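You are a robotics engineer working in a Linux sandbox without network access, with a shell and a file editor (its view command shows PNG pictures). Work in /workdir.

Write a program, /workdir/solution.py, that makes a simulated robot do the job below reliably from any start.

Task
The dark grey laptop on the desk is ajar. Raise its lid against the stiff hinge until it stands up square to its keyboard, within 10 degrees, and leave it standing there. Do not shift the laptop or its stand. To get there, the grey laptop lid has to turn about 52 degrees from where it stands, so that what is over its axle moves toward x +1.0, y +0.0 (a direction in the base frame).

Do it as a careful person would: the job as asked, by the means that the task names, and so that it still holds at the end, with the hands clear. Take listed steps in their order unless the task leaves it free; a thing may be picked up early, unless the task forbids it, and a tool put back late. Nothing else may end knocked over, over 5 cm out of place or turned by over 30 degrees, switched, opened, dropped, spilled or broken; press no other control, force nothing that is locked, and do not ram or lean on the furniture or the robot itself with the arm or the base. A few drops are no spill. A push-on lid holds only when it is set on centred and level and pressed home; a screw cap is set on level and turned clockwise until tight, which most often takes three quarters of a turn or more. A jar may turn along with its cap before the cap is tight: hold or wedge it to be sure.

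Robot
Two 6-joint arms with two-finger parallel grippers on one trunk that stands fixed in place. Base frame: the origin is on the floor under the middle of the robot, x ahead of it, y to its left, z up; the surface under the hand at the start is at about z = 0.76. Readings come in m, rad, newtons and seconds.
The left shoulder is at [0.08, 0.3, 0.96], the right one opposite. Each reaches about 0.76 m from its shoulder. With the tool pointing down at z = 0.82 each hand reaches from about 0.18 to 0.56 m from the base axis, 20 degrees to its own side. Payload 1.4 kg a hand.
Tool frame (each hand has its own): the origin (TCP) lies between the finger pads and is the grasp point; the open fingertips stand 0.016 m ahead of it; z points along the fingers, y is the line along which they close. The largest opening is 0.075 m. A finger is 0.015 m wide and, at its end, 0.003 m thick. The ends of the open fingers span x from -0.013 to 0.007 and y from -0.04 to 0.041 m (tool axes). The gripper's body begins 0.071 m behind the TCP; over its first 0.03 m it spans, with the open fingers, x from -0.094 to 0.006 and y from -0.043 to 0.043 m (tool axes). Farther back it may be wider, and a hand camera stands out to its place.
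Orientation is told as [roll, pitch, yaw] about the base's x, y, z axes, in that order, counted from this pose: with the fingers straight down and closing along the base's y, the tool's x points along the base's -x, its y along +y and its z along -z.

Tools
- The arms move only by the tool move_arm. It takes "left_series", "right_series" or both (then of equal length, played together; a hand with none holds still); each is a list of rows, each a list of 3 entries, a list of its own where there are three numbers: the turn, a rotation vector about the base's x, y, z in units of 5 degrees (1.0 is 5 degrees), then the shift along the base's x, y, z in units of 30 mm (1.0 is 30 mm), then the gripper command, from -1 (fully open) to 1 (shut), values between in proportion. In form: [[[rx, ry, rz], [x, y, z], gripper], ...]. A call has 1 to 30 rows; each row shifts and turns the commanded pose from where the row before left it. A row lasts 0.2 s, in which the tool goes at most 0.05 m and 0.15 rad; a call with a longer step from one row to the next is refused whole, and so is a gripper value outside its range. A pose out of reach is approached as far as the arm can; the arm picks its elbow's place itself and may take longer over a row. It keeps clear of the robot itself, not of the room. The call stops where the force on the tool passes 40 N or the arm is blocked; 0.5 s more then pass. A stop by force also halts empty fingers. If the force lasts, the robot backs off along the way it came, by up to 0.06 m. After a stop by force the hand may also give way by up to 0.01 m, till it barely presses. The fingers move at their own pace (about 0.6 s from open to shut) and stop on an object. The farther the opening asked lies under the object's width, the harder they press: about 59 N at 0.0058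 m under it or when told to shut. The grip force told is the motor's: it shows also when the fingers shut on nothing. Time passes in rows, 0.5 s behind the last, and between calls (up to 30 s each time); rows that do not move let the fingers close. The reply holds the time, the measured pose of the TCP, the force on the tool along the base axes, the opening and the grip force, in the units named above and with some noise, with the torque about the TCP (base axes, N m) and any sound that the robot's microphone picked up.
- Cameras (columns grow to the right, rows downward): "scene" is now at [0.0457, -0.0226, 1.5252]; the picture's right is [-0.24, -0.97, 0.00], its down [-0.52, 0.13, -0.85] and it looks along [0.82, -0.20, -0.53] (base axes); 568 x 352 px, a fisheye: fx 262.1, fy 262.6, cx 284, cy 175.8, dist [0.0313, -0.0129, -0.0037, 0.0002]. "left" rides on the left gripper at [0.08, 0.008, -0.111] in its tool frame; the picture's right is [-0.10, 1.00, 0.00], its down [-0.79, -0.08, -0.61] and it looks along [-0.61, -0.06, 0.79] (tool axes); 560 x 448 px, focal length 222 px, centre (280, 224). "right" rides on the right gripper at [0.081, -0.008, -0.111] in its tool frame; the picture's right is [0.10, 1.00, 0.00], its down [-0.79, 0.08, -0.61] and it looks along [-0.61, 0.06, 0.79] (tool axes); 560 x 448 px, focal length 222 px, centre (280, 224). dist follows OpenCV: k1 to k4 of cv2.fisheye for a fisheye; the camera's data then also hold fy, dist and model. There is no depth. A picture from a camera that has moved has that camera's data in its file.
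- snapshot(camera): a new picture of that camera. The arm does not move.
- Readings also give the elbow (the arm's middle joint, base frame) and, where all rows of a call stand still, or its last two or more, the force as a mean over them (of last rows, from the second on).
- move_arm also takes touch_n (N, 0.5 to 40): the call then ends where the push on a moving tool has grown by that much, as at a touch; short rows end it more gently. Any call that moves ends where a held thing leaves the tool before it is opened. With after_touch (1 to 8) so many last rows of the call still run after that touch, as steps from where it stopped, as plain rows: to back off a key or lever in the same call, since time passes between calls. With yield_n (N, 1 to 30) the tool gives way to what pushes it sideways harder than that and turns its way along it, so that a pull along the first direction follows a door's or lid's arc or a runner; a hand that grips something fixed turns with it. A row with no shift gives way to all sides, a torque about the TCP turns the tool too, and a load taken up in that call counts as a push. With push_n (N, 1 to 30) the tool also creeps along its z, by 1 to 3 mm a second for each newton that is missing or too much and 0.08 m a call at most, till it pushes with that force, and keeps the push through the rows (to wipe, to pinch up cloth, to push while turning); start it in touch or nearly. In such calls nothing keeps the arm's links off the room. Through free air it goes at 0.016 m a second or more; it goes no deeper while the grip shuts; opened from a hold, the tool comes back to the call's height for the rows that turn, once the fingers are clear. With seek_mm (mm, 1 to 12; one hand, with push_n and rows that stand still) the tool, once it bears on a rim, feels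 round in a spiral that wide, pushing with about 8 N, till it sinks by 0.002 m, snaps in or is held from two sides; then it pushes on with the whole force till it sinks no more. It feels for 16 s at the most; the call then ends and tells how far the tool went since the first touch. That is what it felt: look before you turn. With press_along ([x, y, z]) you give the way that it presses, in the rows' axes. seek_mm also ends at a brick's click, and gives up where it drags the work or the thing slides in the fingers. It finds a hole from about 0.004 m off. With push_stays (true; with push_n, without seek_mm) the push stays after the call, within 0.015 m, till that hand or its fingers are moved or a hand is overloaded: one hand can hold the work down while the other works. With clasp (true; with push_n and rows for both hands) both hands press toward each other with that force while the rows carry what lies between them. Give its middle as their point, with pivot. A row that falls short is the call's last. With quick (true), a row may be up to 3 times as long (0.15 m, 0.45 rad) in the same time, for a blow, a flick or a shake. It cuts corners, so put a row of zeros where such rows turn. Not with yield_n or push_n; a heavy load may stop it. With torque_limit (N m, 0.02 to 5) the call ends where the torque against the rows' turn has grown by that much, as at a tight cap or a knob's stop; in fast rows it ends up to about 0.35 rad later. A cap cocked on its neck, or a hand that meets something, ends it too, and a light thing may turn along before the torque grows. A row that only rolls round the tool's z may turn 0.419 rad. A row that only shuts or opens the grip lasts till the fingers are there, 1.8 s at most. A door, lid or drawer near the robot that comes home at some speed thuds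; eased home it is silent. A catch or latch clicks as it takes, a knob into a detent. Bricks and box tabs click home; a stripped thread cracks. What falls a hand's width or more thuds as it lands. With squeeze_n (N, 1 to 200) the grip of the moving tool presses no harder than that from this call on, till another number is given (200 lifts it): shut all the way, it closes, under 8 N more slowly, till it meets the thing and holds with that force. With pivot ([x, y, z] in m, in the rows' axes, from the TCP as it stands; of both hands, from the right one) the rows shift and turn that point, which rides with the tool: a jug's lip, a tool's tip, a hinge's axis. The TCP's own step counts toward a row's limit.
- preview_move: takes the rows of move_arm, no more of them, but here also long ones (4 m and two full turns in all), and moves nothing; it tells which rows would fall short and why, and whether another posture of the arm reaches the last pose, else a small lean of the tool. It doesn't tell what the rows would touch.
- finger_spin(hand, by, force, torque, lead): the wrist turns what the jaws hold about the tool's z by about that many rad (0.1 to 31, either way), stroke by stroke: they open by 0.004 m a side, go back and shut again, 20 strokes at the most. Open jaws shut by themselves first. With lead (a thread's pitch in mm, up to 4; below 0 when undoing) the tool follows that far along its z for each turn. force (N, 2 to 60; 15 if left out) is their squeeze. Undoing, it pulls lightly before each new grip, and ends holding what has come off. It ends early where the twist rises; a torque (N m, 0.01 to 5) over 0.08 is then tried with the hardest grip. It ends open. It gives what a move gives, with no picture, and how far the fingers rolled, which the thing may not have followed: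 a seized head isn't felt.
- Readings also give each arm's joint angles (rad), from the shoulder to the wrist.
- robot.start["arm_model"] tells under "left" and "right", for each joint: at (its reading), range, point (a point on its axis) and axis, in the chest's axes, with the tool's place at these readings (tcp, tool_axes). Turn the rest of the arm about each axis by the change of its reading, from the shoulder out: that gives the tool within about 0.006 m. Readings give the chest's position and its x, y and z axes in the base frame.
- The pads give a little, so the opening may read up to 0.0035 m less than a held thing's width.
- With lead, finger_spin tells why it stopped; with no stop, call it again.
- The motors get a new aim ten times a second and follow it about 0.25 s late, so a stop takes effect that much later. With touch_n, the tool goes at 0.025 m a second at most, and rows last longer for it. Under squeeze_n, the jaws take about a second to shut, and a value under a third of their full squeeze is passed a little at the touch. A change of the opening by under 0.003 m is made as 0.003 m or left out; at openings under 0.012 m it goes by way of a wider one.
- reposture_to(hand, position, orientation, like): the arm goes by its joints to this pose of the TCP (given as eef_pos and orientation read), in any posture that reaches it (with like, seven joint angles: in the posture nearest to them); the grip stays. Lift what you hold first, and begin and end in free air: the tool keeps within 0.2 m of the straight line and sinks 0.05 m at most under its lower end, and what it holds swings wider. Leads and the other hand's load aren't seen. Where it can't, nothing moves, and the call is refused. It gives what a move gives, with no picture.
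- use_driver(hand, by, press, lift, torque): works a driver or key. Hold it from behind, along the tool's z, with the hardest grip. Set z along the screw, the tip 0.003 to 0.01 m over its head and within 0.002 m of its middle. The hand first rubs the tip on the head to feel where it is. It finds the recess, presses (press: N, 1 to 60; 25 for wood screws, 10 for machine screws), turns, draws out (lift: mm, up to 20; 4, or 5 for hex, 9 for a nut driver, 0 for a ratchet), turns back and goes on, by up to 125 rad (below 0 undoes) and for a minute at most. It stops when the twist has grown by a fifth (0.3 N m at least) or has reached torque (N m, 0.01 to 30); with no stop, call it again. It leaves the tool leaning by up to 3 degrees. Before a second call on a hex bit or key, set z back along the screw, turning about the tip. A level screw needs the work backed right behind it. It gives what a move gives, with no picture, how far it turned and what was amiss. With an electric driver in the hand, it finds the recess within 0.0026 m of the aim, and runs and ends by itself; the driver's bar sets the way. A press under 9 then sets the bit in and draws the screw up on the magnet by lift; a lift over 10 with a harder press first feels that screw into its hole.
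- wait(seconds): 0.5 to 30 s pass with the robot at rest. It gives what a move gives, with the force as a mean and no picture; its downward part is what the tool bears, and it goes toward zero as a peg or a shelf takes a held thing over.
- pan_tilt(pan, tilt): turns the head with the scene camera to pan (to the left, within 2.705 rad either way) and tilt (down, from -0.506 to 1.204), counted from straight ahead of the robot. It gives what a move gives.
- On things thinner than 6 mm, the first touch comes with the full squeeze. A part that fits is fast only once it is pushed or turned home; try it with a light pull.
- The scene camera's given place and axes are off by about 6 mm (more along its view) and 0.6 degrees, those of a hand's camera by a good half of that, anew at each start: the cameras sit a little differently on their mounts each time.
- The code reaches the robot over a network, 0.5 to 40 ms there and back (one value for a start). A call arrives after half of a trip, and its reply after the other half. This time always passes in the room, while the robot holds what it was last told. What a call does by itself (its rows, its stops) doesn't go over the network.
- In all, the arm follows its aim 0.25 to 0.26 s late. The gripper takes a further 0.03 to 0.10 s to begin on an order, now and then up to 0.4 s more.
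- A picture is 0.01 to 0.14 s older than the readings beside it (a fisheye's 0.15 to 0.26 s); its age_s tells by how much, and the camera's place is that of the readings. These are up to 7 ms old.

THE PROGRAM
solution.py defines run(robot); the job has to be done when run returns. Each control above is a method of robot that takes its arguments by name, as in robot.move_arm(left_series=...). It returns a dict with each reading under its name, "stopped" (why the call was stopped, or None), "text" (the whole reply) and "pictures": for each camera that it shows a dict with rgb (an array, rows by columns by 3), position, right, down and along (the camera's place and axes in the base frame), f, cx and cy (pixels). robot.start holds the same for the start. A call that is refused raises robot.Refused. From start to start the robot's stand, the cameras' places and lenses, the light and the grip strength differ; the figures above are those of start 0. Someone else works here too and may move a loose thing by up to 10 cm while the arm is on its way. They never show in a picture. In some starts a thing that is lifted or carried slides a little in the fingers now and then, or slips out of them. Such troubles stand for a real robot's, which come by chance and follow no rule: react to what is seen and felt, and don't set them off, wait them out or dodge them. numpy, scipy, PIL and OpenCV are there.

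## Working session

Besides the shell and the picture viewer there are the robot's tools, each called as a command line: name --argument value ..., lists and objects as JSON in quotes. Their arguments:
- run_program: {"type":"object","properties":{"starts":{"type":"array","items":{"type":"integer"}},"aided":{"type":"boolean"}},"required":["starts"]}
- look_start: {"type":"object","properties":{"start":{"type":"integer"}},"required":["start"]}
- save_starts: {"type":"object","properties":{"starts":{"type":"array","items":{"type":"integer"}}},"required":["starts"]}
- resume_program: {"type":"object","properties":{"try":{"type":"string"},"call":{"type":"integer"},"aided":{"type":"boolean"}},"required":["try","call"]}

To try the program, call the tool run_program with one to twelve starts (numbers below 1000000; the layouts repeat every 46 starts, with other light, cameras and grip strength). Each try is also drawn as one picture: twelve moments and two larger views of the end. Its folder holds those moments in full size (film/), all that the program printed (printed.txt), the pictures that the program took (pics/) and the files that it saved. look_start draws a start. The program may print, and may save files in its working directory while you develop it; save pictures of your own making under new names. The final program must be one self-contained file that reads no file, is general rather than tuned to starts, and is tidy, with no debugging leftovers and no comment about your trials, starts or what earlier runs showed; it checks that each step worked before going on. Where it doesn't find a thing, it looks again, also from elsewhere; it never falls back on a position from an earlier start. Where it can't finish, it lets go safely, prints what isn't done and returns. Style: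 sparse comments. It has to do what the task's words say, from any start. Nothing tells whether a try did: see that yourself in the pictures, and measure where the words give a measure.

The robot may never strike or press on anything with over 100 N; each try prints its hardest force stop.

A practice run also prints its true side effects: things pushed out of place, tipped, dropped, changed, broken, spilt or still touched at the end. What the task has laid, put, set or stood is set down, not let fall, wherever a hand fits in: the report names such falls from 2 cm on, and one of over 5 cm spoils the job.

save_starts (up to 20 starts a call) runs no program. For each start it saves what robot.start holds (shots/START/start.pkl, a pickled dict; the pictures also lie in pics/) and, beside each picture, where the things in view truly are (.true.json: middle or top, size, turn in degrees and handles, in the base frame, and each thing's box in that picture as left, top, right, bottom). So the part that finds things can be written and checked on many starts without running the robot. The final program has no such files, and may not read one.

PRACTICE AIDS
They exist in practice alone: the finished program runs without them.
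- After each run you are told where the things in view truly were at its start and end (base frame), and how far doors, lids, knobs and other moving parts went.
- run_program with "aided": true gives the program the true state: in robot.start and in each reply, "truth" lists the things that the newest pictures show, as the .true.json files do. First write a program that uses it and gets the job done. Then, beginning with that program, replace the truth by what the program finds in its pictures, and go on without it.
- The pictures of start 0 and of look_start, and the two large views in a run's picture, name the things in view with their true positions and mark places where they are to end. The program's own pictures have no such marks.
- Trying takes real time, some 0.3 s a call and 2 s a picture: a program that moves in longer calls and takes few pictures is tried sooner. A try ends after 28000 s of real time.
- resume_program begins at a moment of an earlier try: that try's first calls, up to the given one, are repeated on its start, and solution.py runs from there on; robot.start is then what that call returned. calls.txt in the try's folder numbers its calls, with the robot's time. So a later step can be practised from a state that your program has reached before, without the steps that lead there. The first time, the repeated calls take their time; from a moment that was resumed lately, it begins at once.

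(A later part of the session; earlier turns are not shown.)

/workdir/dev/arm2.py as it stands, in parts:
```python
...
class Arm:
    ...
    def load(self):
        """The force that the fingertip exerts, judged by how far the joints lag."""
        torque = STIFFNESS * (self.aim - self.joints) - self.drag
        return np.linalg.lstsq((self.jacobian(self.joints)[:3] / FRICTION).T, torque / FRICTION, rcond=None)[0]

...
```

View /tmp/m.png

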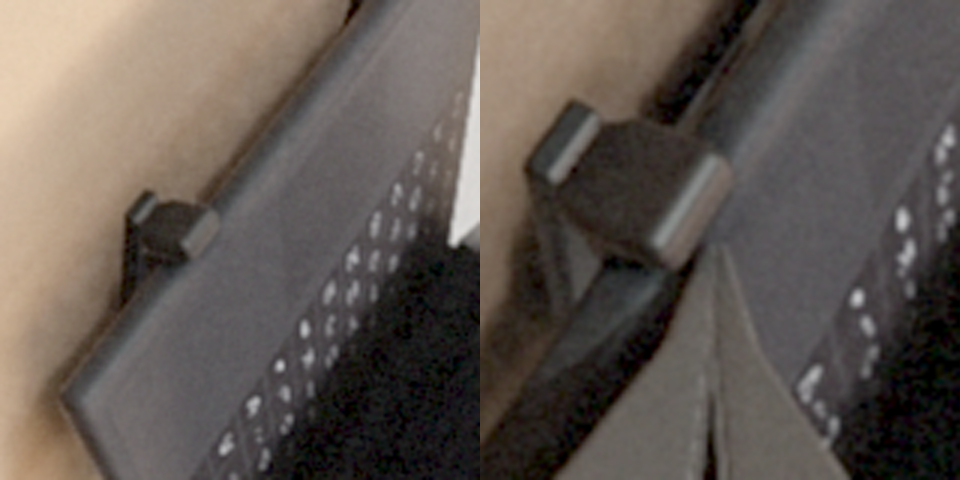

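```bash
cd /workdir && cat dev/b.sh && echo ------- && cat dev/vis2.py && echo ------- && cat dev/arm2.py
```

```text
cat dev/vis2.py dev/arm2.py dev/cal.py dev/job.py dev/shim.py > solution.py
-------
from dataclasses import dataclass, replace
from itertools import product

import cv2
import numpy as np
from scipy.ndimage import map_coordinates
from scipy.optimize import least_squares
from scipy.spatial.transform import Rotation as Rot

DEG = np.pi / 180
UP = np.array([0.0, 0.0, 1.0])

# The laptop's shape, as (along, across, normal) extents measured from the middle of its hinge.
BASE_BOX = np.array([[-0.0285, 0.1965], [-0.1775, 0.1775], [-0.018, -0.004]])
LID_BOX = np.array([[0.0, 0.1965], [-0.1775, 0.1775], [0.0, 0.006]])
DESK_Z = 0.76
HINGE_HEIGHT = 0.11
STAND_SLOPE = 23 * DEG
GOAL = 90 * DEG
AJAR = GOAL - 52 * DEG


@dataclass
class Laptop:
    """Middle of the hinge, heading, slope of the keyboard and opening of the lid."""
    x: float
    y: float
    z: float
    yaw: float
    slope: float
    opening: float
    roll: float = 0.0

    @property
    def hinge(self):
        return np.array([self.x, self.y, self.z])

    def vector(self):
        return np.array([self.x, self.y, self.z, self.yaw, self.slope, self.opening, self.roll])

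    def axes(self, opening):
        """Rows: away from the hinge, to the left, and the way a leaf at this opening rises."""
        c, s = np.cos(opening - self.slope), np.sin(opening - self.slope)
        return Rot.from_euler("xz", [self.roll, self.yaw]).apply([[-c, 0, s], [0, 1, 0], [s, 0, c]])

    def point(self, opening, along, across, normal=0.0):
        return self.hinge + np.array([along, across, normal]) @ self.axes(opening)

    def boxes(self):
        return [(self.axes(0.0), BASE_BOX), (self.axes(self.opening), LID_BOX)]


def project(pic, points):
    axes = np.array([pic["right"], pic["down"], pic["along"]])
    x, y, z = np.moveaxis((points - np.asarray(pic["position"])) @ axes.T, -1, 0)
    r = np.maximum(np.hypot(x, y), 1e-9)
    t = np.arctan2(r, z)
    if pic.get("model") == "fisheye":
        scale = t * np.polyval([*pic["dist"][::-1], 1.0], t * t) / r
    else:
        scale = 1 / np.maximum(z, 1e-3)
    return np.stack([pic["cx"] + pic["f"] * scale * x,
                     pic["cy"] + pic.get("fy", pic["f"]) * scale * y], -1)


def sample(image, pixels, outside=np.nan):
    return map_coordinates(image, [pixels[..., 1] - 0.5, pixels[..., 0] - 0.5], order=1, cval=outside)


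def brightness(pic):
    value = np.asarray(pic["rgb"], np.float32).mean(2)
    return value / np.percentile(value, 75)


def outline(laptop, pic, spacing):
    """Silhouette samples: box index, place in the box's axes, and outward normal in the picture."""
    boxes = laptop.boxes()
    hulls = [cv2.convexHull(project(pic, laptop.hinge + np.array(list(product(*box))) @ axes)
                            .astype(np.float32)) for axes, box in boxes]
    found = []
    for b, (axes, box) in enumerate(boxes):
        eye = axes @ (pic["position"] - laptop.hinge)
        faces_eye = np.stack([eye < box[:, 0], eye > box[:, 1]], 1)
        middle = project(pic, laptop.hinge + box.mean(1) @ axes)
        for run, i, j in product((0, 1), repeat=3):
            if faces_eye[1 - run, i] == faces_eye[2, j]:
                continue
            steps = np.arange(box[run, 0] + 0.008, box[run, 1] - 0.006, spacing)
            local = np.zeros((len(steps), 3))
            local[:, run], local[:, 1 - run], local[:, 2] = steps, box[1 - run, i], box[2, j]
            world = laptop.hinge + local @ axes
            pixels = project(pic, world)
            normals = (project(pic, world + 1e-3 * axes[run]) - pixels)[:, ::-1] * [1, -1]
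            normals /= np.linalg.norm(normals, axis=1, keepdims=True)
            normals *= np.sign(((pixels - middle) * normals).sum(1, keepdims=True))
            found += [(b, p, n) for p, px, n in zip(local, pixels, normals)
                      if cv2.pointPolygonTest(hulls[1 - b], tuple(px + 2 * n), True) < -1.5]
    return tuple(np.array(column) for column in zip(*found))


def place(laptop, index, local):
    axes = np.array([axes for axes, _ in laptop.boxes()])
    return laptop.hinge + np.einsum("ni,nij->nj", local, axes[index])


def contrast(light, pixels, normals):
    """How well outlines (last but one axis) enclose a dark patch on a light ground."""
    inner = (pixels + pixels.mean(-2, keepdims=True)) / 2
    return (sample(light, pixels + 4 * normals, 0.5) - sample(light, pixels - 4 * normals, 0.5)
            - sample(light, inner, 0.5)).mean(-1)


def search(pic, hidden, guesses, shifts):
    """The guess and shift that match the picture best."""
    light = np.clip((cv2.GaussianBlur(brightness(pic), (0, 0), 1.0) - 0.4) / 0.25, 0, 1)
    light[hidden > 0] = 0.5
    best = (-np.inf, None)
    for guess in guesses:
        index, local, normals = outline(guess, pic, 0.025)
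        score = contrast(light, project(pic, place(guess, index, local) + shifts[:, None]), normals)
        if score.max() > best[0]:
            best = (score.max(), Laptop(*guess.hinge + shifts[score.argmax()], *guess.vector()[3:]))
    return best[1]


def find_edges(value, hidden, pixels, normals, reach):
    """Distance along each normal to the strongest dark-to-light step, and whether there is one."""
    offsets = np.arange(-reach, reach + 0.01, 0.25)
    line = pixels[:, None] + offsets[:, None] * normals[:, None]
    inside, outside = sample(value, line - normals[:, None]), sample(value, line + normals[:, None])
    rise = np.nan_to_num(outside - inside) * (inside < 0.6)
    peak = rise.argmax(1)
    strength = rise.max(1)
    weight = np.maximum(rise - 0.6 * strength[:, None], 0) * (np.abs(offsets - offsets[peak, None]) < 1.6)
    distance = (weight * offsets).sum(1) / np.maximum(weight.sum(1), 1e-9)
    visible = sample(hidden, pixels, 1.0) < 0.5
    return distance, visible & (strength > 0.08) & (np.abs(offsets[peak]) < reach), visible


def refine(pic, hidden, guess, spread, reaches=(7, 5, 3, 3)):
    """Fit the silhouette to the picture's edges. Returns the laptop and the share of matched outline."""
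    value = brightness(pic)
    laptop = guess
    for reach in reaches:
        index, local, normals = outline(laptop, pic, 0.005)
        pixels = project(pic, place(laptop, index, local))
        distance, good, visible = find_edges(value, hidden, pixels, normals, reach)
        if good.sum() < 40:
            return guess, 0.0

        def misfit(v):
            moved = project(pic, place(Laptop(*v), index, local)) - pixels
            return ((moved * normals).sum(1) - distance)[good]

        def residuals(v):
            e = misfit(v)
            return np.r_[np.sign(e) * np.sqrt(np.log1p((e / 0.6) ** 2)), 3 * (v - guess.vector()) / spread]

        laptop = Laptop(*least_squares(residuals, laptop.vector(), x_scale=spread).x)
    return laptop, (np.abs(misfit(laptop.vector())) < 1.2).sum() / visible.sum()
-------


# Joint springs (N m/rad) and dry friction (N m), shoulder to wrist.
STIFFNESS = np.array([80.0, 80.0, 80.0, 10.0, 10.0, 10.0])
FRICTION = np.array([0.3, 0.8, 0.6, 0.1, 0.05, 0.05])
SHUT = 1.0
FINGERTIP = np.array([0.0, 0.0, 0.016])
UNSEEN_FLEX = 0.05


class Trouble(Exception):
    pass


class Arm:
    def __init__(self, robot, hand):
        self.robot, self.hand, self.reading = robot, hand, robot.start
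        self.side = 1 if hand == "left" else -1
        model, chest = robot.start["arm_model"][hand], np.array(robot.start["chest position"])
        self.used = np.linalg.norm(model["axis"], axis=1) > 0.5
        self.joint_axes = np.array(model["axis"])[self.used]
        self.joint_points = np.array(model["point"])[self.used] + chest
        self.limits = np.array(model["range"])[self.used]
        self.home = np.array(model["at"])[self.used]
        self.home_tcp = np.array(model["tcp"]) + chest
        self.home_turn = Rot.from_matrix(np.transpose(model["tool_axes"]))
        self.goal = self.aim = self.home
        self.force = np.zeros(3)
        self.bias, self.offset = np.zeros(6), np.zeros(3)

    @property
    def joints(self):
        return np.array(self.reading[self.hand + "_joint angles"])[self.used]

    def chain(self, q):
        turn, shift, axes, points = Rot.identity(), np.zeros(3), [], []
        for axis, point, angle in zip(self.joint_axes, self.joint_points, q - self.home):
            axes.append(turn.apply(axis))
            points.append(turn.apply(point) + shift)
            turn = turn * Rot.from_rotvec(axis * angle)
            shift = points[-1] - turn.apply(point)
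        return turn.apply(self.home_tcp) + shift, turn * self.home_turn, np.array(axes), np.array(points)

    def pose(self, q):
        """The fingertip's place and the hand's turn at these joint readings."""
        tcp, turn, _, _ = self.chain(q + self.bias)
        return tcp + turn.apply(FINGERTIP) + self.offset, turn

    def jacobian(self, q):
        tcp, turn, axes, points = self.chain(q + self.bias)
        return np.hstack([np.cross(axes, tcp + turn.apply(FINGERTIP) - points), axes]).T

    def solve(self, tip, turn, near):
        def error(q):
            at, facing = self.pose(q)
            return np.r_[at - tip, 0.03 * (facing * turn.inv()).as_rotvec()]
        low, high = self.limits.T + [[0.03], [-0.03]]
        low[2] = 0.6
        q = least_squares(error, np.clip(near, low, high), bounds=(low, high)).x
        if np.linalg.norm(error(q)) > 0.01:
            raise Trouble(f"the {self.hand} hand cannot reach far enough")
        return q

    def where(self):
        """The fingertip's place, allowing for the flex that the joint readings miss."""
        return self.pose(self.joints - UNSEEN_FLEX * (self.aim - self.joints))[0]

    def effort(self, way):
        """The push along way, judged by the bend of the wrist, which has the least friction."""
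        return STIFFNESS[3] * (self.aim - self.joints)[3] / (way @ self.jacobian(self.joints)[:3, 3])

    def load(self):
        """The force that the fingertip exerts, judged by how far the joints lag."""
        torque = STIFFNESS * (self.aim - self.joints) - self.drag
        return np.linalg.lstsq((self.jacobian(self.joints)[:3] / FRICTION).T, torque / FRICTION, rcond=None)[0]

    def picture(self):
        """A picture from the hand's camera, with the camera's pose corrected like the hand's."""
        pic = dict(self.robot.snapshot(camera=self.hand)["pictures"][self.hand])
        tcp, read_turn, _, _ = self.chain(self.joints)
        tip, turn = self.pose(self.joints)
        pic["position"] = tip + turn.apply(read_turn.inv().apply(pic["position"] - tcp) - FINGERTIP)
        for key in ("right", "down", "along"):
            pic[key] = (turn * read_turn.inv()).apply(pic[key])
        return pic

    def calibrate(self, seen, laptop):
        """Correct the hand's pose so that the laptop as seen from it falls on the known laptop."""
        fix = Rot.from_matrix(laptop.axes(0.0).T @ seen.axes(0.0))
        tip = laptop.hinge + fix.apply(self.pose(self.joints)[0] - seen.hinge)
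        self.bias[3:] += np.linalg.solve(self.jacobian(self.joints)[3:, 3:], fix.as_rotvec())
        self.offset += tip - self.pose(self.joints)[0]

    def follow(self, path):
        """Pass through (tip, turn, force) waypoints, aiming beyond each by what the joints will yield."""
        rows = []
        goal, aim, force = self.goal, self.aim, self.force
        for tip, turn, next_force in path:
            next_goal = self.solve(tip, turn, goal)
            lever = self.jacobian(next_goal)[:3].T
            motion = next_goal - goal + UNSEEN_FLEX * lever @ (next_force - force) / STIFFNESS
            drag = FRICTION * np.tanh(4 * motion / (np.abs(motion).max() + 1e-4))
            next_aim = next_goal + ((1 + UNSEEN_FLEX) * lever @ next_force + drag) / STIFFNESS
            (a, turn_a), (b, turn_b) = self.chain(aim)[:2], self.chain(next_aim)[:2]
            spin = (turn_b * turn_a.inv()).as_rotvec()
            n = 1 + int(max(np.linalg.norm(b - a) / 0.045, np.linalg.norm(spin) / 0.14))
            rows += [[(spin / n / (5 * DEG)).tolist(), ((b - a) / n / 0.03).tolist(), SHUT]] * n
            goal, aim, force = next_goal, next_aim, next_force
        for first in range(0, len(rows), 30):
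            self.reading = self.robot.move_arm(**{self.hand + "_series": rows[first:first + 30]})
            if self.reading["stopped"]:
                self.goal, self.aim, self.force = self.joints, self.joints, np.zeros(3)
                raise Trouble(f"the {self.hand} arm was stopped: {self.reading['stopped']}")
        self.goal, self.aim, self.force, self.drag = goal, aim, force, drag

    def move(self, tip=None, turn=None, force=np.zeros(3), pace=0.02):
        at, facing = self.pose(self.goal)
        shift = (self.where() if tip is None else tip) - at
        spin = np.zeros(3) if turn is None else (turn * facing.inv()).as_rotvec()
        n = 1 + int(max(np.linalg.norm(shift) / pace, np.linalg.norm(spin) / 0.12,
                        np.linalg.norm(force - self.force) / 2.0))
        self.follow([(at + s * shift, Rot.from_rotvec(s * spin) * facing, self.force + s * (force - self.force))
                     for s in np.arange(1, n + 1) / n])


def facing(yaw, pitch, roll):
    return Rot.from_euler("ZYZ", [yaw, 90 * DEG + pitch, roll])


def corners(*spans):
    return np.array(list(product(*spans)))


HAND_PARTS = [np.vstack([corners((-0.012, 0.009), (-0.007, 0.007), [0.019]),
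                         corners((-0.055, 0.016), (-0.031, 0.031), (-0.07, -0.055))]),
              corners((-0.094, 0.0), (-0.056, 0.056), (-0.16, -0.066)),
              corners((0.0, 0.11), (-0.03, 0.03), (-0.17, -0.1))]


def arm_mask(pic, arms):
    """Marks where the arms may hide the scene."""
    mask = np.zeros(pic["rgb"].shape[:2], np.float32)
    joint_housing = corners(*[(-0.045, 0.045)] * 3)
    for arm in arms:
        tcp, turn, _, points = arm.chain(arm.joints + arm.bias)
        parts = [tcp + turn.apply(part) for part in HAND_PARTS]
        parts += [np.vstack([a + joint_housing, b + joint_housing]) for a, b in zip(points[1:], points[2:])]
        own_camera = np.linalg.norm(parts[2].mean(0) + arm.offset - pic["position"]) < 0.05
        for part in parts[:2] if own_camera else parts:
            if ((part + arm.offset - pic["position"]) @ pic["along"]).min() > 0 or own_camera:
                pixels = np.clip(project(pic, part + arm.offset), -3e4, 3e4)
                cv2.fillConvexPoly(mask, cv2.convexHull(pixels.astype(np.int32)), 1.0)
    return mask
```

```bash
cd /workdir && cat dev/cal.py && echo ------- && cat dev/job.py && echo ------- && cat dev/shim.py && echo ------ && cat dev/moves.py && ls runs dev
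```

```text
def swing(pic, hidden, laptop, pivot):
    """The turn of the laptop about a pivot that matches the picture best."""
    index, local, normals = outline(laptop, pic, 0.01)
    turns = Rot.from_rotvec(corners(*[np.arange(-12, 12.1, 1.2) * DEG] * 3))
    points = pivot + np.einsum("kij,nj->kni", turns.as_matrix(), place(laptop, index, local) - pivot)
    pixels = project(pic, points)
    light = np.clip(cv2.GaussianBlur(brightness(pic), (0, 0), 1.5) / 0.5, 0.4, 1)
    light[hidden > 0] = np.nan
    step = sample(light, pixels + 4 * normals) - sample(light, pixels - 4 * normals)
    turn = turns[int(np.nansum(step, 1).argmax())]
    roll, pitch, yaw = (turn * Rot.from_euler("ZXY", [laptop.yaw, laptop.roll, -laptop.slope])).as_euler("ZXY")[[1, 2, 0]]
    return Laptop(*pivot + turn.apply(laptop.hinge - pivot), yaw, -pitch, laptop.opening, roll)


def sight(arm, arms, laptop, first):
    pic = arm.picture()
    hidden = arm_mask(pic, arms)
    guess = swing(pic, hidden, laptop, arm.chain(arm.joints)[3][4]) if first else laptop
    d, a = (0.02, 3 * DEG) if first else (0.006, 1 * DEG)
    seen, match = refine(pic, hidden, guess, np.array([d, d, d, a, a, 0.4 * DEG, a]), (14, 10, 6, 4, 3, 3))
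    return pic, hidden, guess, seen, match
-------


LIP_ACROSS, FRONT_EDGE = 0.0985, BASE_BOX[0, 1]
LIFT_RADIUS, LIFT_ACROSS = 0.178, 0.05
HOLD_FORCE, STEADY_FORCE, MAX_FORCE = 18.0, 14.5, 27.0


def locate(robot, arms, known=None):
    for pan, tilt in ((0.0, 0.72), (0.3, 0.6), (-0.3, 0.6), (0.0, 0.45)):
        robot.pan_tilt(pan=pan, tilt=tilt)
        robot.wait(seconds=0.5)
        pic = robot.snapshot(camera="scene")["pictures"]["scene"]
        hidden = arm_mask(pic, arms)
        if known is None:
            guesses = [Laptop(0.8, 0.0, DESK_Z + HINGE_HEIGHT, yaw * DEG, STAND_SLOPE, AJAR + more * DEG)
                       for yaw in range(-24, 25, 8) for more in (-15, 0, 15)]
            shifts = corners(np.arange(-0.2, 0.2, 0.015), np.arange(-0.45, 0.45, 0.015), [0.0])
        else:
            guesses = [replace(known, yaw=known.yaw + yaw * DEG, opening=opening * DEG)
                       for yaw in (-8, 0, 8) for opening in range(20, 106, 5)]
            shifts = corners(np.arange(-0.12, 0.121, 0.01), np.arange(-0.12, 0.121, 0.01), [0.0])
        spread = np.array([0.03, 0.03, 0.008, 8 * DEG, 1 * DEG, 15 * DEG, 0.7 * DEG])
        laptop, match = refine(pic, hidden, search(pic, hidden, guesses, shifts), spread)
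        print("scene", laptop.hinge, laptop.vector()[3:] / DEG, round(match, 2))
        if match > 0.5:
            return laptop
    raise Trouble("the laptop was not found")


def look(arm, arms, laptop, first):
    _, _, _, seen, match = sight(arm, arms, laptop, first)
    before = arm.where()
    arm.calibrate(seen, laptop)
    print("look", arm.hand, (arm.bias[3:] / DEG).round(1), (arm.offset * 1e3).round(), ((arm.where() - before) * 1e3).round(), round(match, 2))


def hold_down(arm, arms, laptop):
    across = arm.side * LIP_ACROSS
    spot = laptop.point(0.0, FRONT_EDGE - 0.018, across, -0.002)
    turn = Rot.from_euler("ZY", [laptop.yaw, -laptop.slope]) * facing(-arm.side * 58 * DEG, 33 * DEG, -arm.side * 90 * DEG)
    arm.move(spot + [-0.13, arm.side * 0.11, 0.13], turn)
    arm.move(spot + [-0.08, arm.side * 0.125, 0.05])
    look(arm, arms, laptop, False)
    arm.move(spot + [-0.05, arm.side * 0.02, 0.015], turn)
    arm.move(spot + 0.009 * UP, pace=0.01)
    arm.move(spot, force=-3 * UP, pace=0.003)
    local = lambda: (laptop.axes(0.0) @ (arm.where() - laptop.hinge) * 1e3).round(1)
    print("touch", local())
    arm.move(spot, force=-9 * UP)
    for along in np.arange(FRONT_EDGE - 0.014, FRONT_EDGE + 0.012, 0.003):
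        spot = laptop.point(0.0, along, across, -0.002)
        arm.move(spot, force=-9 * UP)
        print("  %.0f" % (along * 1e3), local(), arm.load().round(1), arm.reading[arm.hand + "_wrist_force"][0])
        if -arm.load()[0] > 5.0:
            break
    arm.seat = laptop.point(0.0, local()[0] / 1e3, across, -0.002)
    arm.move(arm.seat, force=-HOLD_FORCE * UP + [-4, 0, 0])
    print("press", local(), arm.load().round(1))
    arm.robot.snapshot(camera=arm.hand)


def raise_lid(arm, arms, laptop):
    across = -arm.side * LIFT_ACROSS
    holder = [a for a in arms if a is not arm][0]

    def pose(opening):
        pitch = np.interp(opening, [AJAR, GOAL], [4 * DEG, -8 * DEG])
        return (laptop.point(opening, LIFT_RADIUS, across),
                facing(laptop.yaw - arm.side * 25 * DEG, pitch, -arm.side * 100 * DEG))

    def polar():
        along, _, up = laptop.axes(0.0) @ (arm.where() - laptop.hinge)
        return np.hypot(along, up), np.arctan2(up, along)

    spot, turn = pose(laptop.opening)
    normal = laptop.axes(laptop.opening)[2]
    arm.move(spot - 0.025 * normal + [-0.06, arm.side * 0.12, 0], turn)
    look(arm, arms, laptop, False)
    arm.move(spot - 0.025 * normal + [-0.04, 0, 0], turn)
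    arm.move(spot - 0.025 * normal, pace=0.01)
    arm.move(spot - 0.005 * normal, force=3 * normal, pace=0.004)
    push = 4.0
    radius, angle = polar()
    print("touch %.0f %.1f" % (radius * 1e3, angle / DEG))
    for _ in range(90):
        target = min(angle + 3 * DEG, 88 * DEG)
        along, _, normal = laptop.axes(target)
        way = normal - np.clip(0.05 + 15 * (radius - LIFT_RADIUS), -0.2, 0.3) * along
        pull = -HOLD_FORCE * UP + [-3.5 - 0.35 * push * way[0], 0, 0]
        if abs(pull - holder.force)[0] > 0.8:
            holder.move(holder.seat, force=pull)
        steady = min(push, STEADY_FORCE / way[2])
        arm.follow([(*pose(target), force * way) for force in [push] * 2 + [push, steady] * int(steady < push)])
        radius, angle = polar()
        holder.reading = arm.reading
        T = {t["name"]: t for t in arm.reading.get("truth", [])}.get("grey laptop lid")
        print("%.1f r%.0f a%.1f" % (push, radius * 1e3, angle / DEG), *([T["now"], T["pivot"][0]] if T else []), "h%.0f/%.0f" % tuple(laptop.axes(0.0)[:2] @ (holder.where() - laptop.hinge) * 1e3), end="; ")
        if abs(radius - LIFT_RADIUS) > 0.025:
            raise Trouble("the finger slipped on the lid")
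        if angle > 87 * DEG:
            return
        push += np.clip(0.25 * (target - angle) / DEG, -2.0, 0.75)
        if push > MAX_FORCE:
            break
    raise Trouble("the lid does not yield")


def run(robot):
    arms = left, right = Arm(robot, "left"), Arm(robot, "right")
    laptop = locate(robot, arms)
    lifter, holder = (left, right) if laptop.y > 0 else (right, left)
    view = lambda arm: (laptop.hinge + [-0.31, arm.side * 0.16, 0.08], facing(laptop.yaw - arm.side * 20 * DEG, 35 * DEG, 0))
    for arm in arms:
        arm.move(arm.where() + 0.06 * UP)
        arm.move(*view(arm))
    for arm in arms:
        look(arm, arms, laptop, True)
    try:
        hold_down(holder, arms, laptop)
        raise_lid(lifter, arms, laptop)
    except Trouble as e:
        print("TROUBLE", e)
    robot.snapshot(camera=lifter.hand); robot.snapshot(camera=holder.hand)
    lifter.move()
    lifter.move(lifter.where() + [-0.03, 0, -0.015], pace=0.01)
    lifter.move(np.array([0.5, lifter.side * 0.28, 1.0]))
    holder.move()
    holder.move(holder.where() + 0.03 * UP)
    holder.move(holder.where() + [-0.12, 0, 0.05])
    holder.move(np.array([0.5, holder.side * 0.28, 0.95]))
    locate(robot, arms, laptop)
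-------


import pickle as _pickle
np.set_printoptions(precision=4, suppress=True, linewidth=200)
_run = run
VERBOSE = globals().get("VERBOSE", False)
class _Spy:
    def __init__(s, robot): s._r = robot; s.log = []
    def __getattr__(s, n):
        f = getattr(s._r, n)
        if n not in ("move_arm", "snapshot", "wait", "pan_tilt"): return f
        def g(**k):
            r = f(**k)
            s.log.append((n, k, r))
            if n == "move_arm" and (VERBOSE or r["stopped"]):
                h = "left" if "left_series" in k else "right"
                T = {t["name"]: t for t in r.get("truth", [])}
                l = T.get("grey laptop lid"); b = T.get("grey laptop")
                print(f"[{len(s.log)}]", h[0], r["clock"], r[h + "_eef_pos"], r[h + "_wrist_force"], r["stopped"] or "",
                      (l["now"], l["pivot"], l["axis"][0]) if l else "", (b["centre"], b["tilt"]) if b else "")
            return r
        return g
def run(robot):
    spy = _Spy(robot)
    try: _run(spy)
    finally: _pickle.dump((robot.start, spy.log), open("log.pkl", "wb"))
------
import pickle,numpy as np,sys
S,L=pickle.load(open(sys.argv[1]+'/log.pkl','rb'))
last=None
for i,(n,k,r) in enumerate(L):
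    T={t['name']:t for t in r.get('truth',[])}
    if 'grey laptop' in T and 'laptop stand' in T:
        b,s,l=T['grey laptop'],T['laptop stand'],T['grey laptop lid']
        cur=(b['centre'],b['tilt'],b['yaw'],s['centre'][:2],l['pivot'])
        h='left' if 'left_series' in k else 'right'
        if cur!=last: print(i+1,r['clock'],*cur,l['now'],h[0],r.get(h+'_eef_pos'),r.get(h+'_wrist_force'))
        last=cur
dev:
ana.py
arm.py
arm2.py
b.sh
base.py
cal.py
ctl.py
ctl_old.py
exp1.py
exp2.py
exp3.py
exp4.py
exp5.py
exp6.py
exp7.py
exp8.py
ident.py
job.py
kin.py
lag.py
mont.py
moves.py
post.py
post2.py
post3.py
post4.py
post5.py
replay.py
shim.py
tcal.py
thand.py
tvis.py
vis.py
vis2.py
vis_old.py

runs:
002_start1
005_start1
006_start1
007_start1
008_start1
009_start0
010_start1
011_start1
012_start0
012_start10
012_start2
012_start3
012_start4
012_start5
012_start6
012_start7
012_start8
012_start9
013_start1
014_start1
015_start1
016_start1
017_start4
017_start6
018_start0
018_start4
018_start5
018_start6
019_start3
020_start3
```

```bash
cd /workdir && cat runs/020_start3/printed.txt | cut -c1-1800; python3 dev/moves.py runs/020_start3 | cut -c1-170; ls runs/020_start3 runs/020_start3/pics; cat dev/replay.py; cat shots/3/pics/*scene*.true.json | head -c 2500
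```

```text
scene [0.8341 0.0441 0.8691] [-1.8914 22.6249 37.6584  0.2315] 0.93
look left [ 2.6  1.  -5.1] [27.  0. -1.] [20.  8. -9.] 0.75
look right [ 1.4 -0.8  2.5] [22. -5. -1.] [16. -3. -6.] 0.78
look right [ 2.4 -1.4  1.3] [33. -2.  3.] [8. 4. 2.] 0.76
touch [ 179.7 -100.1   -2.1]
  182 [183.7 -99.7  -1.7] [ 0.5  0.6 -9.5] 4.7
  186 [184.5 -99.1  -1.1] [ 0.2  0.3 -9.3] 3.1
  188 [ 185.3 -100.    -1.9] [-0.4  0.1 -9. ] 4.8
  192 [ 185.2 -100.4   -1.7] [-1.3 -0.4 -8.9] 6.2
  194 [ 184.4 -100.7   -1.5] [-2.3 -1.  -8.3] 5.9
  198 [ 184.5 -100.7   -0.9] [-3.4 -1.7 -7.9] 9.2
  200 [ 185.3 -101.9   -1.6] [-3.7 -1.6 -7.8] 7.5
  204 [ 186.3 -102.    -0.1] [-4.3 -1.9 -7.8] 8.4
  207 [ 187.4 -102.8   -0.7] [-4.4 -1.8 -7.8] 8.7
press [190.7 -99.8  -2.1] [ -2.9   1.2 -18.6]
look left [ 3.   0.9 -5.3] [29. -1. -1.] [ 2. -2. -3.] 0.81
touch 179 36.0
4.0 r179 a35.9 37.3 0.809 h191/-100; 4.8 r179 a36.2 37.3 0.809 h191/-100; 5.4 r180 a36.1 37.4 0.809 h191/-100; 6.2 r179 a36.0 37.4 0.809 h191/-100; 6.9 r180 a36.3 37.4 0.809 h191/-100; 7.6 r180 a36.3 37.4 0.809 h191/-100; 8.4 r179 a36.2 37.5 0.809 h191/-100; 9.1 r179 a36.3 37.5 0.809 h191/-100; 9.8 r179 a36.3 37.5 0.809 h191/-100; 10.6 r179 a36.2 37.6 0.809 h190/-100; 11.3 r179 a36.1 37.6 0.809 h190/-100; 12.1 r179 a36.3 37.7 0.809 h190/-100; 12.8 r179 a36.6 37.7 0.809 h190/-100; 13.5 r179 a36.8 37.8 0.809 h190/-100; 14.2 r179 a36.4 37.9 0.809 h190/-100; 14.9 r179 a37.4 37.9 0.809 h190/-100; 15.4 r179 a38.4 39.0 0.809 h190/-100; 15.9 r179 a39.3 40.2 0.81 h191/-99; 16.4 r177 a40.9 41.9 0.81 h191/-99; 16.8 r177 a43.5 44.1 0.81 h191/-99; 16.9 r177 a45.7 46.4 0.81 h191/-99; 17.1 r177 a49.2 49.6 0.81 h191/-99; 16.9 r175 a50.7 50.4 0.813 h191/-99; 17.3 r175 a52.5 52.7 0.813 h191/-99; 17.6 r176 a54.5 54.2 0.813 h191/-99; 17.9 r175 a57.1 56.8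 0.813 h191/-99; [62] l 69.6 [0.6473, 0.0054, 0.988] [-4.9, 1.1, -1.6] stopped in row 2 (left hand): the arm was blocked (hand on something outside); the commanded pose is now the measured one (60.0, [0.808, 0.038, 0.87], 0.03) ([0.736, 0.041, 0.827], 23)
TROUBLE the left arm was stopped: stopped in row 2 (left hand): the arm was blocked (hand on something outside); the commanded pose is now the measured one
scene [0.8094 0.0523 0.8611] [ 2.7095 22.8437 78.9561  0.4244] 0.5
scene [0.8089 0.0586 0.8612] [ 3.7002 22.892  73.7174  0.4695] 0.6
1 1.1 [0.738, 0.043, 0.827] 23 -92.0 [0.728, 0.044] [0.811, 0.041, 0.87] 38.0 r [0.3981, -0.2994, 0.8854] [0.1, -0.4, -0.3]
15 20.4 [0.738, 0.044, 0.827] 23 -92.0 [0.728, 0.044] [0.81, 0.041, 0.87] 37.9 r [0.6291, -0.0616, 0.8036] [-3.8, -1.5, 6.0]
23 26.8 [0.738, 0.043, 0.827] 23 -92.0 [0.727, 0.044] [0.81, 0.041, 0.87] 37.8 r [0.6212, -0.0631, 0.799] [7.5, 3.0, 5.1]
24 27.5 [0.737, 0.043, 0.827] 23 -92.0 [0.727, 0.043] [0.809, 0.04, 0.87] 37.6 r [0.619, -0.0629, 0.799] [8.4, 3.0, 5.7]
25 28.2 [0.736, 0.043, 0.827] 23 -92.0 [0.726, 0.043] [0.809, 0.04, 0.87] 37.6 r [0.6184, -0.0636, 0.7989] [8.7, 2.5, 4.2]
50 55.2 [0.737, 0.042, 0.827] 23 -92.0 [0.726, 0.043] [0.809, 0.04, 0.87] 39.0 l [0.6169, 0.0079, 0.9455] [-7.9, 0.8, -15.6]
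52 57.2 [0.737, 0.042, 0.828] 23 -92.0 [0.726, 0.043] [0.81, 0.04, 0.871] 40.2 l [0.6182, 0.0076, 0.9488] [-7.7, 1.4, -12.3]
53 58.5 [0.738, 0.042, 0.828] 23 -92.0 [0.726, 0.043] [0.81, 0.04, 0.871] 41.9 l [0.6203, 0.0073, 0.9538] [-3.5, -1.4, -14.5]
58 64.2 [0.74, 0.042, 0.829] 23 -91.0 [0.726, 0.043] [0.813, 0.041, 0.872] 50.4 l [0.6331, 0.0082, 0.9791] [-8.8, -0.3, -16.2]
62 69.6 [0.736, 0.041, 0.827] 23 -92.0 [0.725, 0.043] [0.808, 0.038, 0.87] 60.0 l [0.6473, 0.0054, 0.988] [-4.9, 1.1, -1.6]
68 78.2 [0.755, 0.051, 0.83] 23 -83.0 [0.739, 0.046] [0.827, 0.061, 0.873] 59.9 r [0.7545, -0.0434, 0.9125] [-18.2, -5.2, 0.0]
69 79.0 [0.756, 0.05, 0.83] 23 -82.0 [0.74, 0.046] [0.828, 0.061, 0.873] 59.9 r [0.7577, -0.0438, 0.9051] [-7.0, -2.3, -3.9]
70 80.8 [0.749, 0.048, 0.827] 23 -85.0 [0.739, 0.046] [0.821, 0.055, 0.87] 59.9 r [0.6372, -0.0431, 0.9627] [7.1, 0.5, -4.4]
runs/020_start3:
calls.txt
film
film.png
log.pkl
pics
printed.txt
solution.py

runs/020_start3/pics:
000_left.json
000_left.png
000_right.json
000_right.png
000_scene.json
000_scene.png
003_scene.json
003_scene.png
009_left.json
009_left.png
010_right.json
010_right.png
014_right.json
014_right.png
032_right.json
032_right.png
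034_left.json
034_left.png
075_left.json
075_left.png
076_right.json
076_right.png
088_scene.json
088_scene.png
091_scene.json
091_scene.png
"""Replays the looks of logged runs with the current vision code and draws the fits."""
import sys,pickle,types,glob,numpy as np
exec(open('/workdir/dev/vis2.py').read()+open('/workdir/dev/arm2.py').read()+open('/workdir/dev/cal.py').read())
np.set_printoptions(precision=1,suppress=True,linewidth=200)
ims=[]
for d in sys.argv[1:]:
    S,L=pickle.load(open(d+'/log.pkl','rb')); R=types.SimpleNamespace(start=S)
    A={h:Arm(R,h) for h in('left','right')}; cnt={'left':0,'right':0}
    T=[t for t in L[2][2]['truth'] if t['name']=='grey laptop lid'][0]; true=Laptop(*T['pivot'],-1.8*DEG,23*DEG,37.7*DEG)
    out={'left':[],'right':[]}
    for n,k,r in L:
        if n=='move_arm':
            for a in A.values(): a.reading=r
        if n=='snapshot' and k['camera']!='scene' and cnt[k['camera']]<2:
            h=k['camera']; a=A[h]; R.snapshot=lambda camera:r
            first=cnt[h]==0; cnt[h]+=1
            pic,hid,g,f,m=sight(a,A.values(),true,first); before=a.pose(a.joints)[0]; a.calibrate(f,true)
            out[h].append('%s %s %s%.2f'%(a.bias[3:]/DEG,(a.offset*1e3).round().astype(int),'' if first else 'd%s '%((a.pose(a.joints)[0]-before)*1e3).round().astype(int),m))
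            im=np.ascontiguousarray(pic['rgb'][:,:,::-1]).copy(); im=(255*(im/255)**.7).astype(np.uint8); im[hid>0,1]=np.minimum(im[hid>0,1].astype(int)+40,255)
            for M,c in((g,(0,0,255)),(f,(0,255,0))):
                ix,l,n=outline(M,pic,.008)
                for p in project(pic,place(M,ix,l)): cv2.circle(im,tuple(np.clip(p,-999,999).astype(int).tolist()),1,c,-1)
            ims.append(im)
    for h in out: print(d[-7:],h[0],' | '.join(out[h]))
cv2.imwrite('/tmp/m.png',np.vstack([np.hstack(ims[i:i+2]) for i in range(0,4,2)]))
{"time_s": 0.0, "things": [{"name": "grey laptop lid", "centre": [0.718, 0.044, 0.898], "handles": [[0.625, 0.047, 0.923]], "moves": "turns", "axis": [0.03, 1.0, 0.0], "pivot": [0.811, 0.041, 0.87], "now": 38.0, "shut_open": [0.0, 100.0], "box": [240, 143, 349, 178]}, {"name": "mouse pad", "centre": [0.578, -0.278, 0.762], "size": [0.184, 0.256, 0.004], "yaw": -98.0, "tilt": 0, "foot_top_z": [0.76, 0.764], "box": [353, 190, 409, 259]}, {"name": "computer mouse", "centre": [0.615, -0.317, 0.781], "size": [0.062, 0.102, 0.034], "yaw": -100.0, "tilt": 0, "foot_top_z": [0.764, 0.798], "box": [382, 200, 397, 223]}, {"name": "fineliner pen", "centre": [0.671, 0.398, 0.841], "size": [0.009, 0.007, 0.15], "yaw": -145.0, "tilt": 8, "foot_top_z": [0.766, 0.916]}, {"name": "fineliner pen", "centre": [0.666, 0.414, 0.844], "size": [0.009, 0.007, 0.156], "yaw": 179.0, "tilt": 8, "foot_top_z": [0.766, 0.922]}, {"name": "fineliner pen", "centre": [0.685, 0.386, 0.85], "size": [0.009, 0.007, 0.168], "yaw": -109.0, "tilt": 9, "foot_top_z": [0.766, 0.933]}, {"name": "fineliner pen", "centre": [0.671, 0.432, 0.847], "size": [0.009, 0.007, 0.162], "yaw": 143.0, "tilt": 9, "foot_top_z": [0.766, 0.927]}, {"name": "fineliner pen", "centre": [0.686, 0.443, 0.85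], "size": [0.009, 0.007, 0.168], "yaw": 107.0, "tilt": 9, "foot_top_z": [0.766, 0.933]}, {"name": "fineliner pen", "centre": [0.719, 0.396, 0.85], "size": [0.009, 0.007, 0.168], "yaw": -37.0, "tilt": 9, "foot_top_z": [0.766, 0.933]}, {"name": "fineliner pen", "centre": [0.704, 0.441, 0.841], "size": [0.009, 0.007, 0.15], "yaw": 71.0, "tilt": 8, "foot_top_z": [0.766, 0.916]}, {"name": "fineliner pen", "centre": [0.725, 0.414, 0.847], "size": [0.009, 0.007, 0.162], "yaw": -1.0, "tilt": 9, "foot_top_z": [0.766, 0.927]}, {"name": "fineliner pen", "centre": [0.719, 0.431, 0.844], "size": [0.009, 0.007, 0.156], "yaw": 35.0, "tilt": 8, "foot_top_z": [0.766, 0.922]}, {"name": "notepad", "centre": [0.782, 0.29, 0.763], "size": [0.105, 0.148, 0.007], "yaw": -96.0, "tilt": 0, "foot_top_z": [0.76, 0.767], "box": [220, 154, 250, 183]}, {"name": "grey laptop", "centre": [0.738, 0.043, 0.827], "size": [0.355, 0.225, 0.014], "yaw": -92.0, "tilt": 23, "foot_top_z": [0.777, 0.878], "box": [245, 139, 345, 204]}, {"name": "laptop stand", "centre": [0.728, 0.044, 0.809], "size": [0.222, 0.208, 0.098], "yaw": -92.0, "tilt": 0, "foot_top_z": [0.76, 0.858], "box": [262, 194, 323, 206]}, {"name": "laptop charging plug", "centre": [0.831, 0.188, 0.
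```

View /workdir/runs/020_start3/film.png

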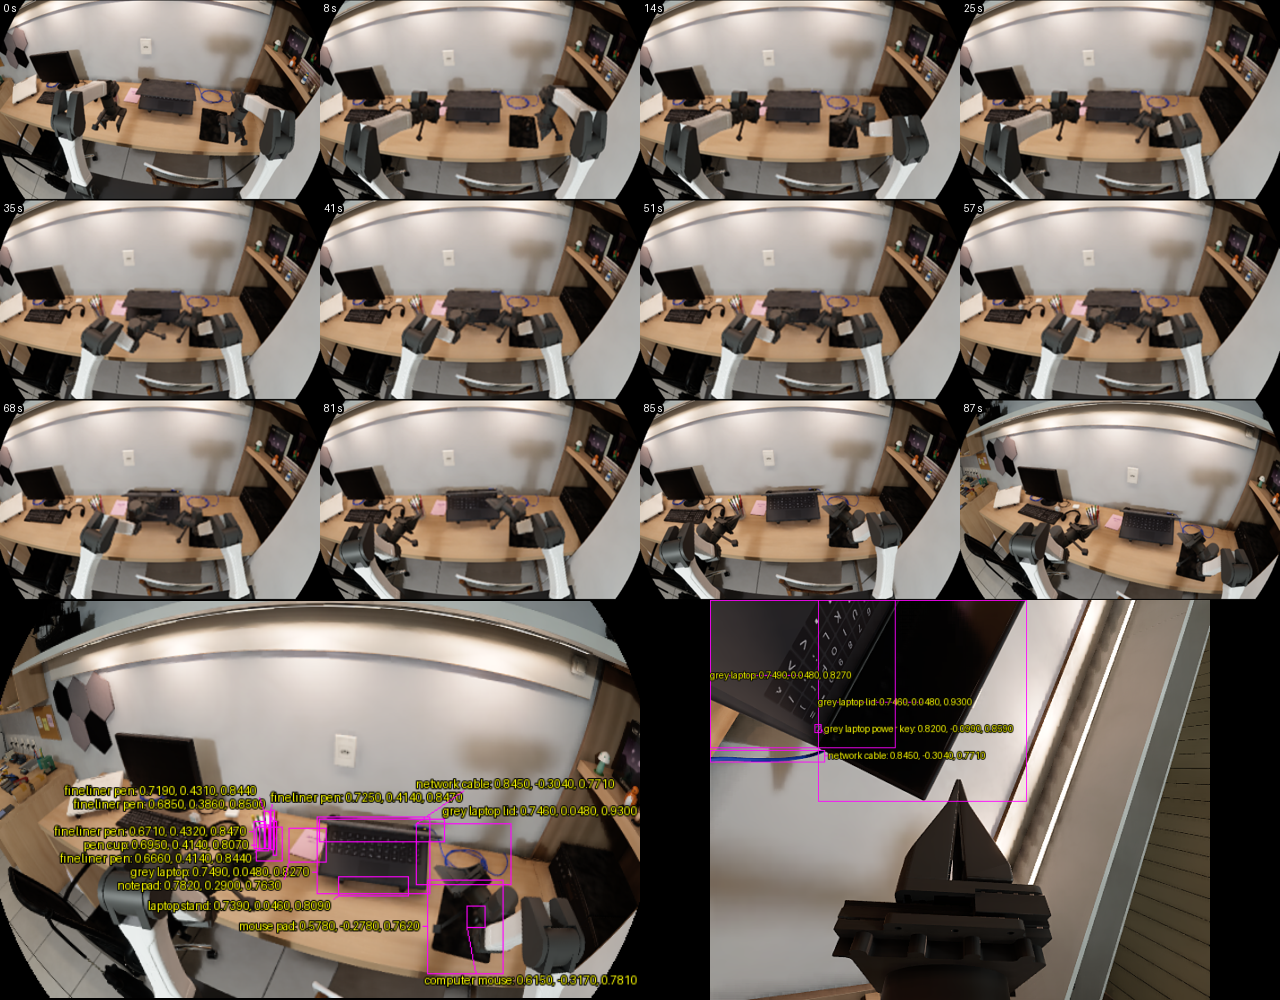

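```bash
cd /workdir && python3 -c "
import json
for t in json.load(open('shots/3/pics/000_scene.true.json'))['things'][12:]: print(t)
" 2>/dev/null || ls shots/3/pics; cat dev/post5.py; cat dev/lag.py
```

```text
{'name': 'notepad', 'centre': [0.782, 0.29, 0.763], 'size': [0.105, 0.148, 0.007], 'yaw': -96.0, 'tilt': 0, 'foot_top_z': [0.76, 0.767], 'box': [220, 154, 250, 183]}
{'name': 'grey laptop', 'centre': [0.738, 0.043, 0.827], 'size': [0.355, 0.225, 0.014], 'yaw': -92.0, 'tilt': 23, 'foot_top_z': [0.777, 0.878], 'box': [245, 139, 345, 204]}
{'name': 'laptop stand', 'centre': [0.728, 0.044, 0.809], 'size': [0.222, 0.208, 0.098], 'yaw': -92.0, 'tilt': 0, 'foot_top_z': [0.76, 0.858], 'box': [262, 194, 323, 206]}
{'name': 'laptop charging plug', 'centre': [0.831, 0.188, 0.882], 'size': [0.016, 0.012, 0.018], 'yaw': -92.0, 'tilt': 23, 'foot_top_z': [0.871, 0.893]}
exec(open('/workdir/dev/post4.py').read().split("if __name__=='__main__':\n  for y,hn")[0])
y,hn,ln=(-0.009,'left','right')
L=Laptop(.811,y,.87,-.03,23*DEG,38*DEG); h,l=A[hn],A[ln]; s=h.side
h.tip=np.array([-.002,0,.016]); HC=[]
for yaw,p,ro in((12,24,90),(25,24,90),(12,24,-90),(25,24,-90)):
    q=h.solve(L.point(0,.19,.1*s),facing(-s*yaw*DEG,p*DEG,s*ro*DEG),h.home); HC.append(cloud(h,q,0))
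F=np.array([(x,sg*(0.002+0.023*min(t,1)),0.016-0.071*t) for sg in(-1,1) for t in np.linspace(0,1.15,90) for x in (-0.008-0.042*t,0.006)])
def ev(o,roll,yaw,p,rt,lat=.03):
    T=facing(s*yaw*DEG,p*DEG,s*roll*DEG); ax=L.axes(o*DEG)
    lo=T.apply(F-[0,0,.016])@ax.T+[rt,0,0]; ok=lo[:,0]<=.1965; k=np.where(ok,lo[:,2],-9).argmax(); r=lo[k,0]; l.tip=F[k]
    try:q=l.solve(L.point(o*DEG,r,lat*s),T,l.home)
    except Trouble: return None
    C=cloud(l,q); f,q4=fmax(l,q,ax[2])
    return dict(e=(l.pose(q)[1]*T.inv()).magnitude()/DEG,N=f*r/.18,q4=q4,lid=boxdist(C[192:],L,ax,LID_BOX),base=min(boxdist(C,L,L.axes(0),BASE_BOX),(C[:,2]-C[:,3]).min()-.76),hand=np.array([dist(C,c) for c in HC]),r=r,c=F[k])
def show(k,v): print(*k,'N %.1f q4 %.2f e%.0f lid %.0f base %.0f r %.0f'%(v['N'],v['q4'],v['e'],v['lid']*1e3,v['base']*1e3,v['r']*1e3),(v['hand']*1e3).astype(int),(v['c']*1e3).astype(int))
if __name__=='__main__':
  for o in(38,52):
    R=[]
    for k in product((o,),(0,45,-45,90,-90,112,-112),(25,40,55),(-12,0,12,24),(.182,.165,.145)):
        v=ev(*k)
        if v and v['e']<3 and v['q4']>-1.5 and v['lid']>.008 and v['base']>.02 and v['hand'].max()>.02 and v['N']>19.5: R.append((k,v))
    for k,v in sorted(R,key=lambda kv:-kv[1]['N'])[:22]: show(k,v)
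import sys,pickle,types,glob,numpy as np
exec(open('/workdir/dev/vis.py').read()+open('/workdir/dev/arm.py').read())
np.set_printoptions(precision=3,suppress=True,linewidth=200)
for d in sys.argv[1:]:
    try:S,L=pickle.load(open(d+'/log.pkl','rb'))
    except Exception as e: print(d,e); continue
    R=types.SimpleNamespace(start=S)
    for h in('left','right'):
        a=Arm(R,h); p,t=a.chain(a.home)[:2]; best=(0,); prev=None
        for n,k,r in L:
            if n!='move_arm' or h+'_series' not in k or 'push_n' in k: continue
            for w,s,g in k[h+'_series']: p=p+np.array(s)*.03; t=Rot.from_rotvec(np.array(w)*5*DEG)*t
            if r['stopped']:
                m,mt=a.chain(a.joints)[:2]; print(d,h,'BLOCK vs prev pose lag %.3f rot %.3f'%(np.linalg.norm(p-m),(t*mt.inv()).magnitude()),p-m,'prev',prev,r['stopped'][:50])
                a.reading=r; p,t=a.chain(a.joints)[:2]; continue
            a.reading=r; m,mt=a.chain(a.joints)[:2]
            prev=(round(float(np.linalg.norm(p-m)),3),round(float((t*mt.inv()).magnitude()),3),round(float(np.linalg.norm(r[h+'_wrist_force'])),1))
            best=max(best,prev)
        print(d,h,'max ok',best)
```

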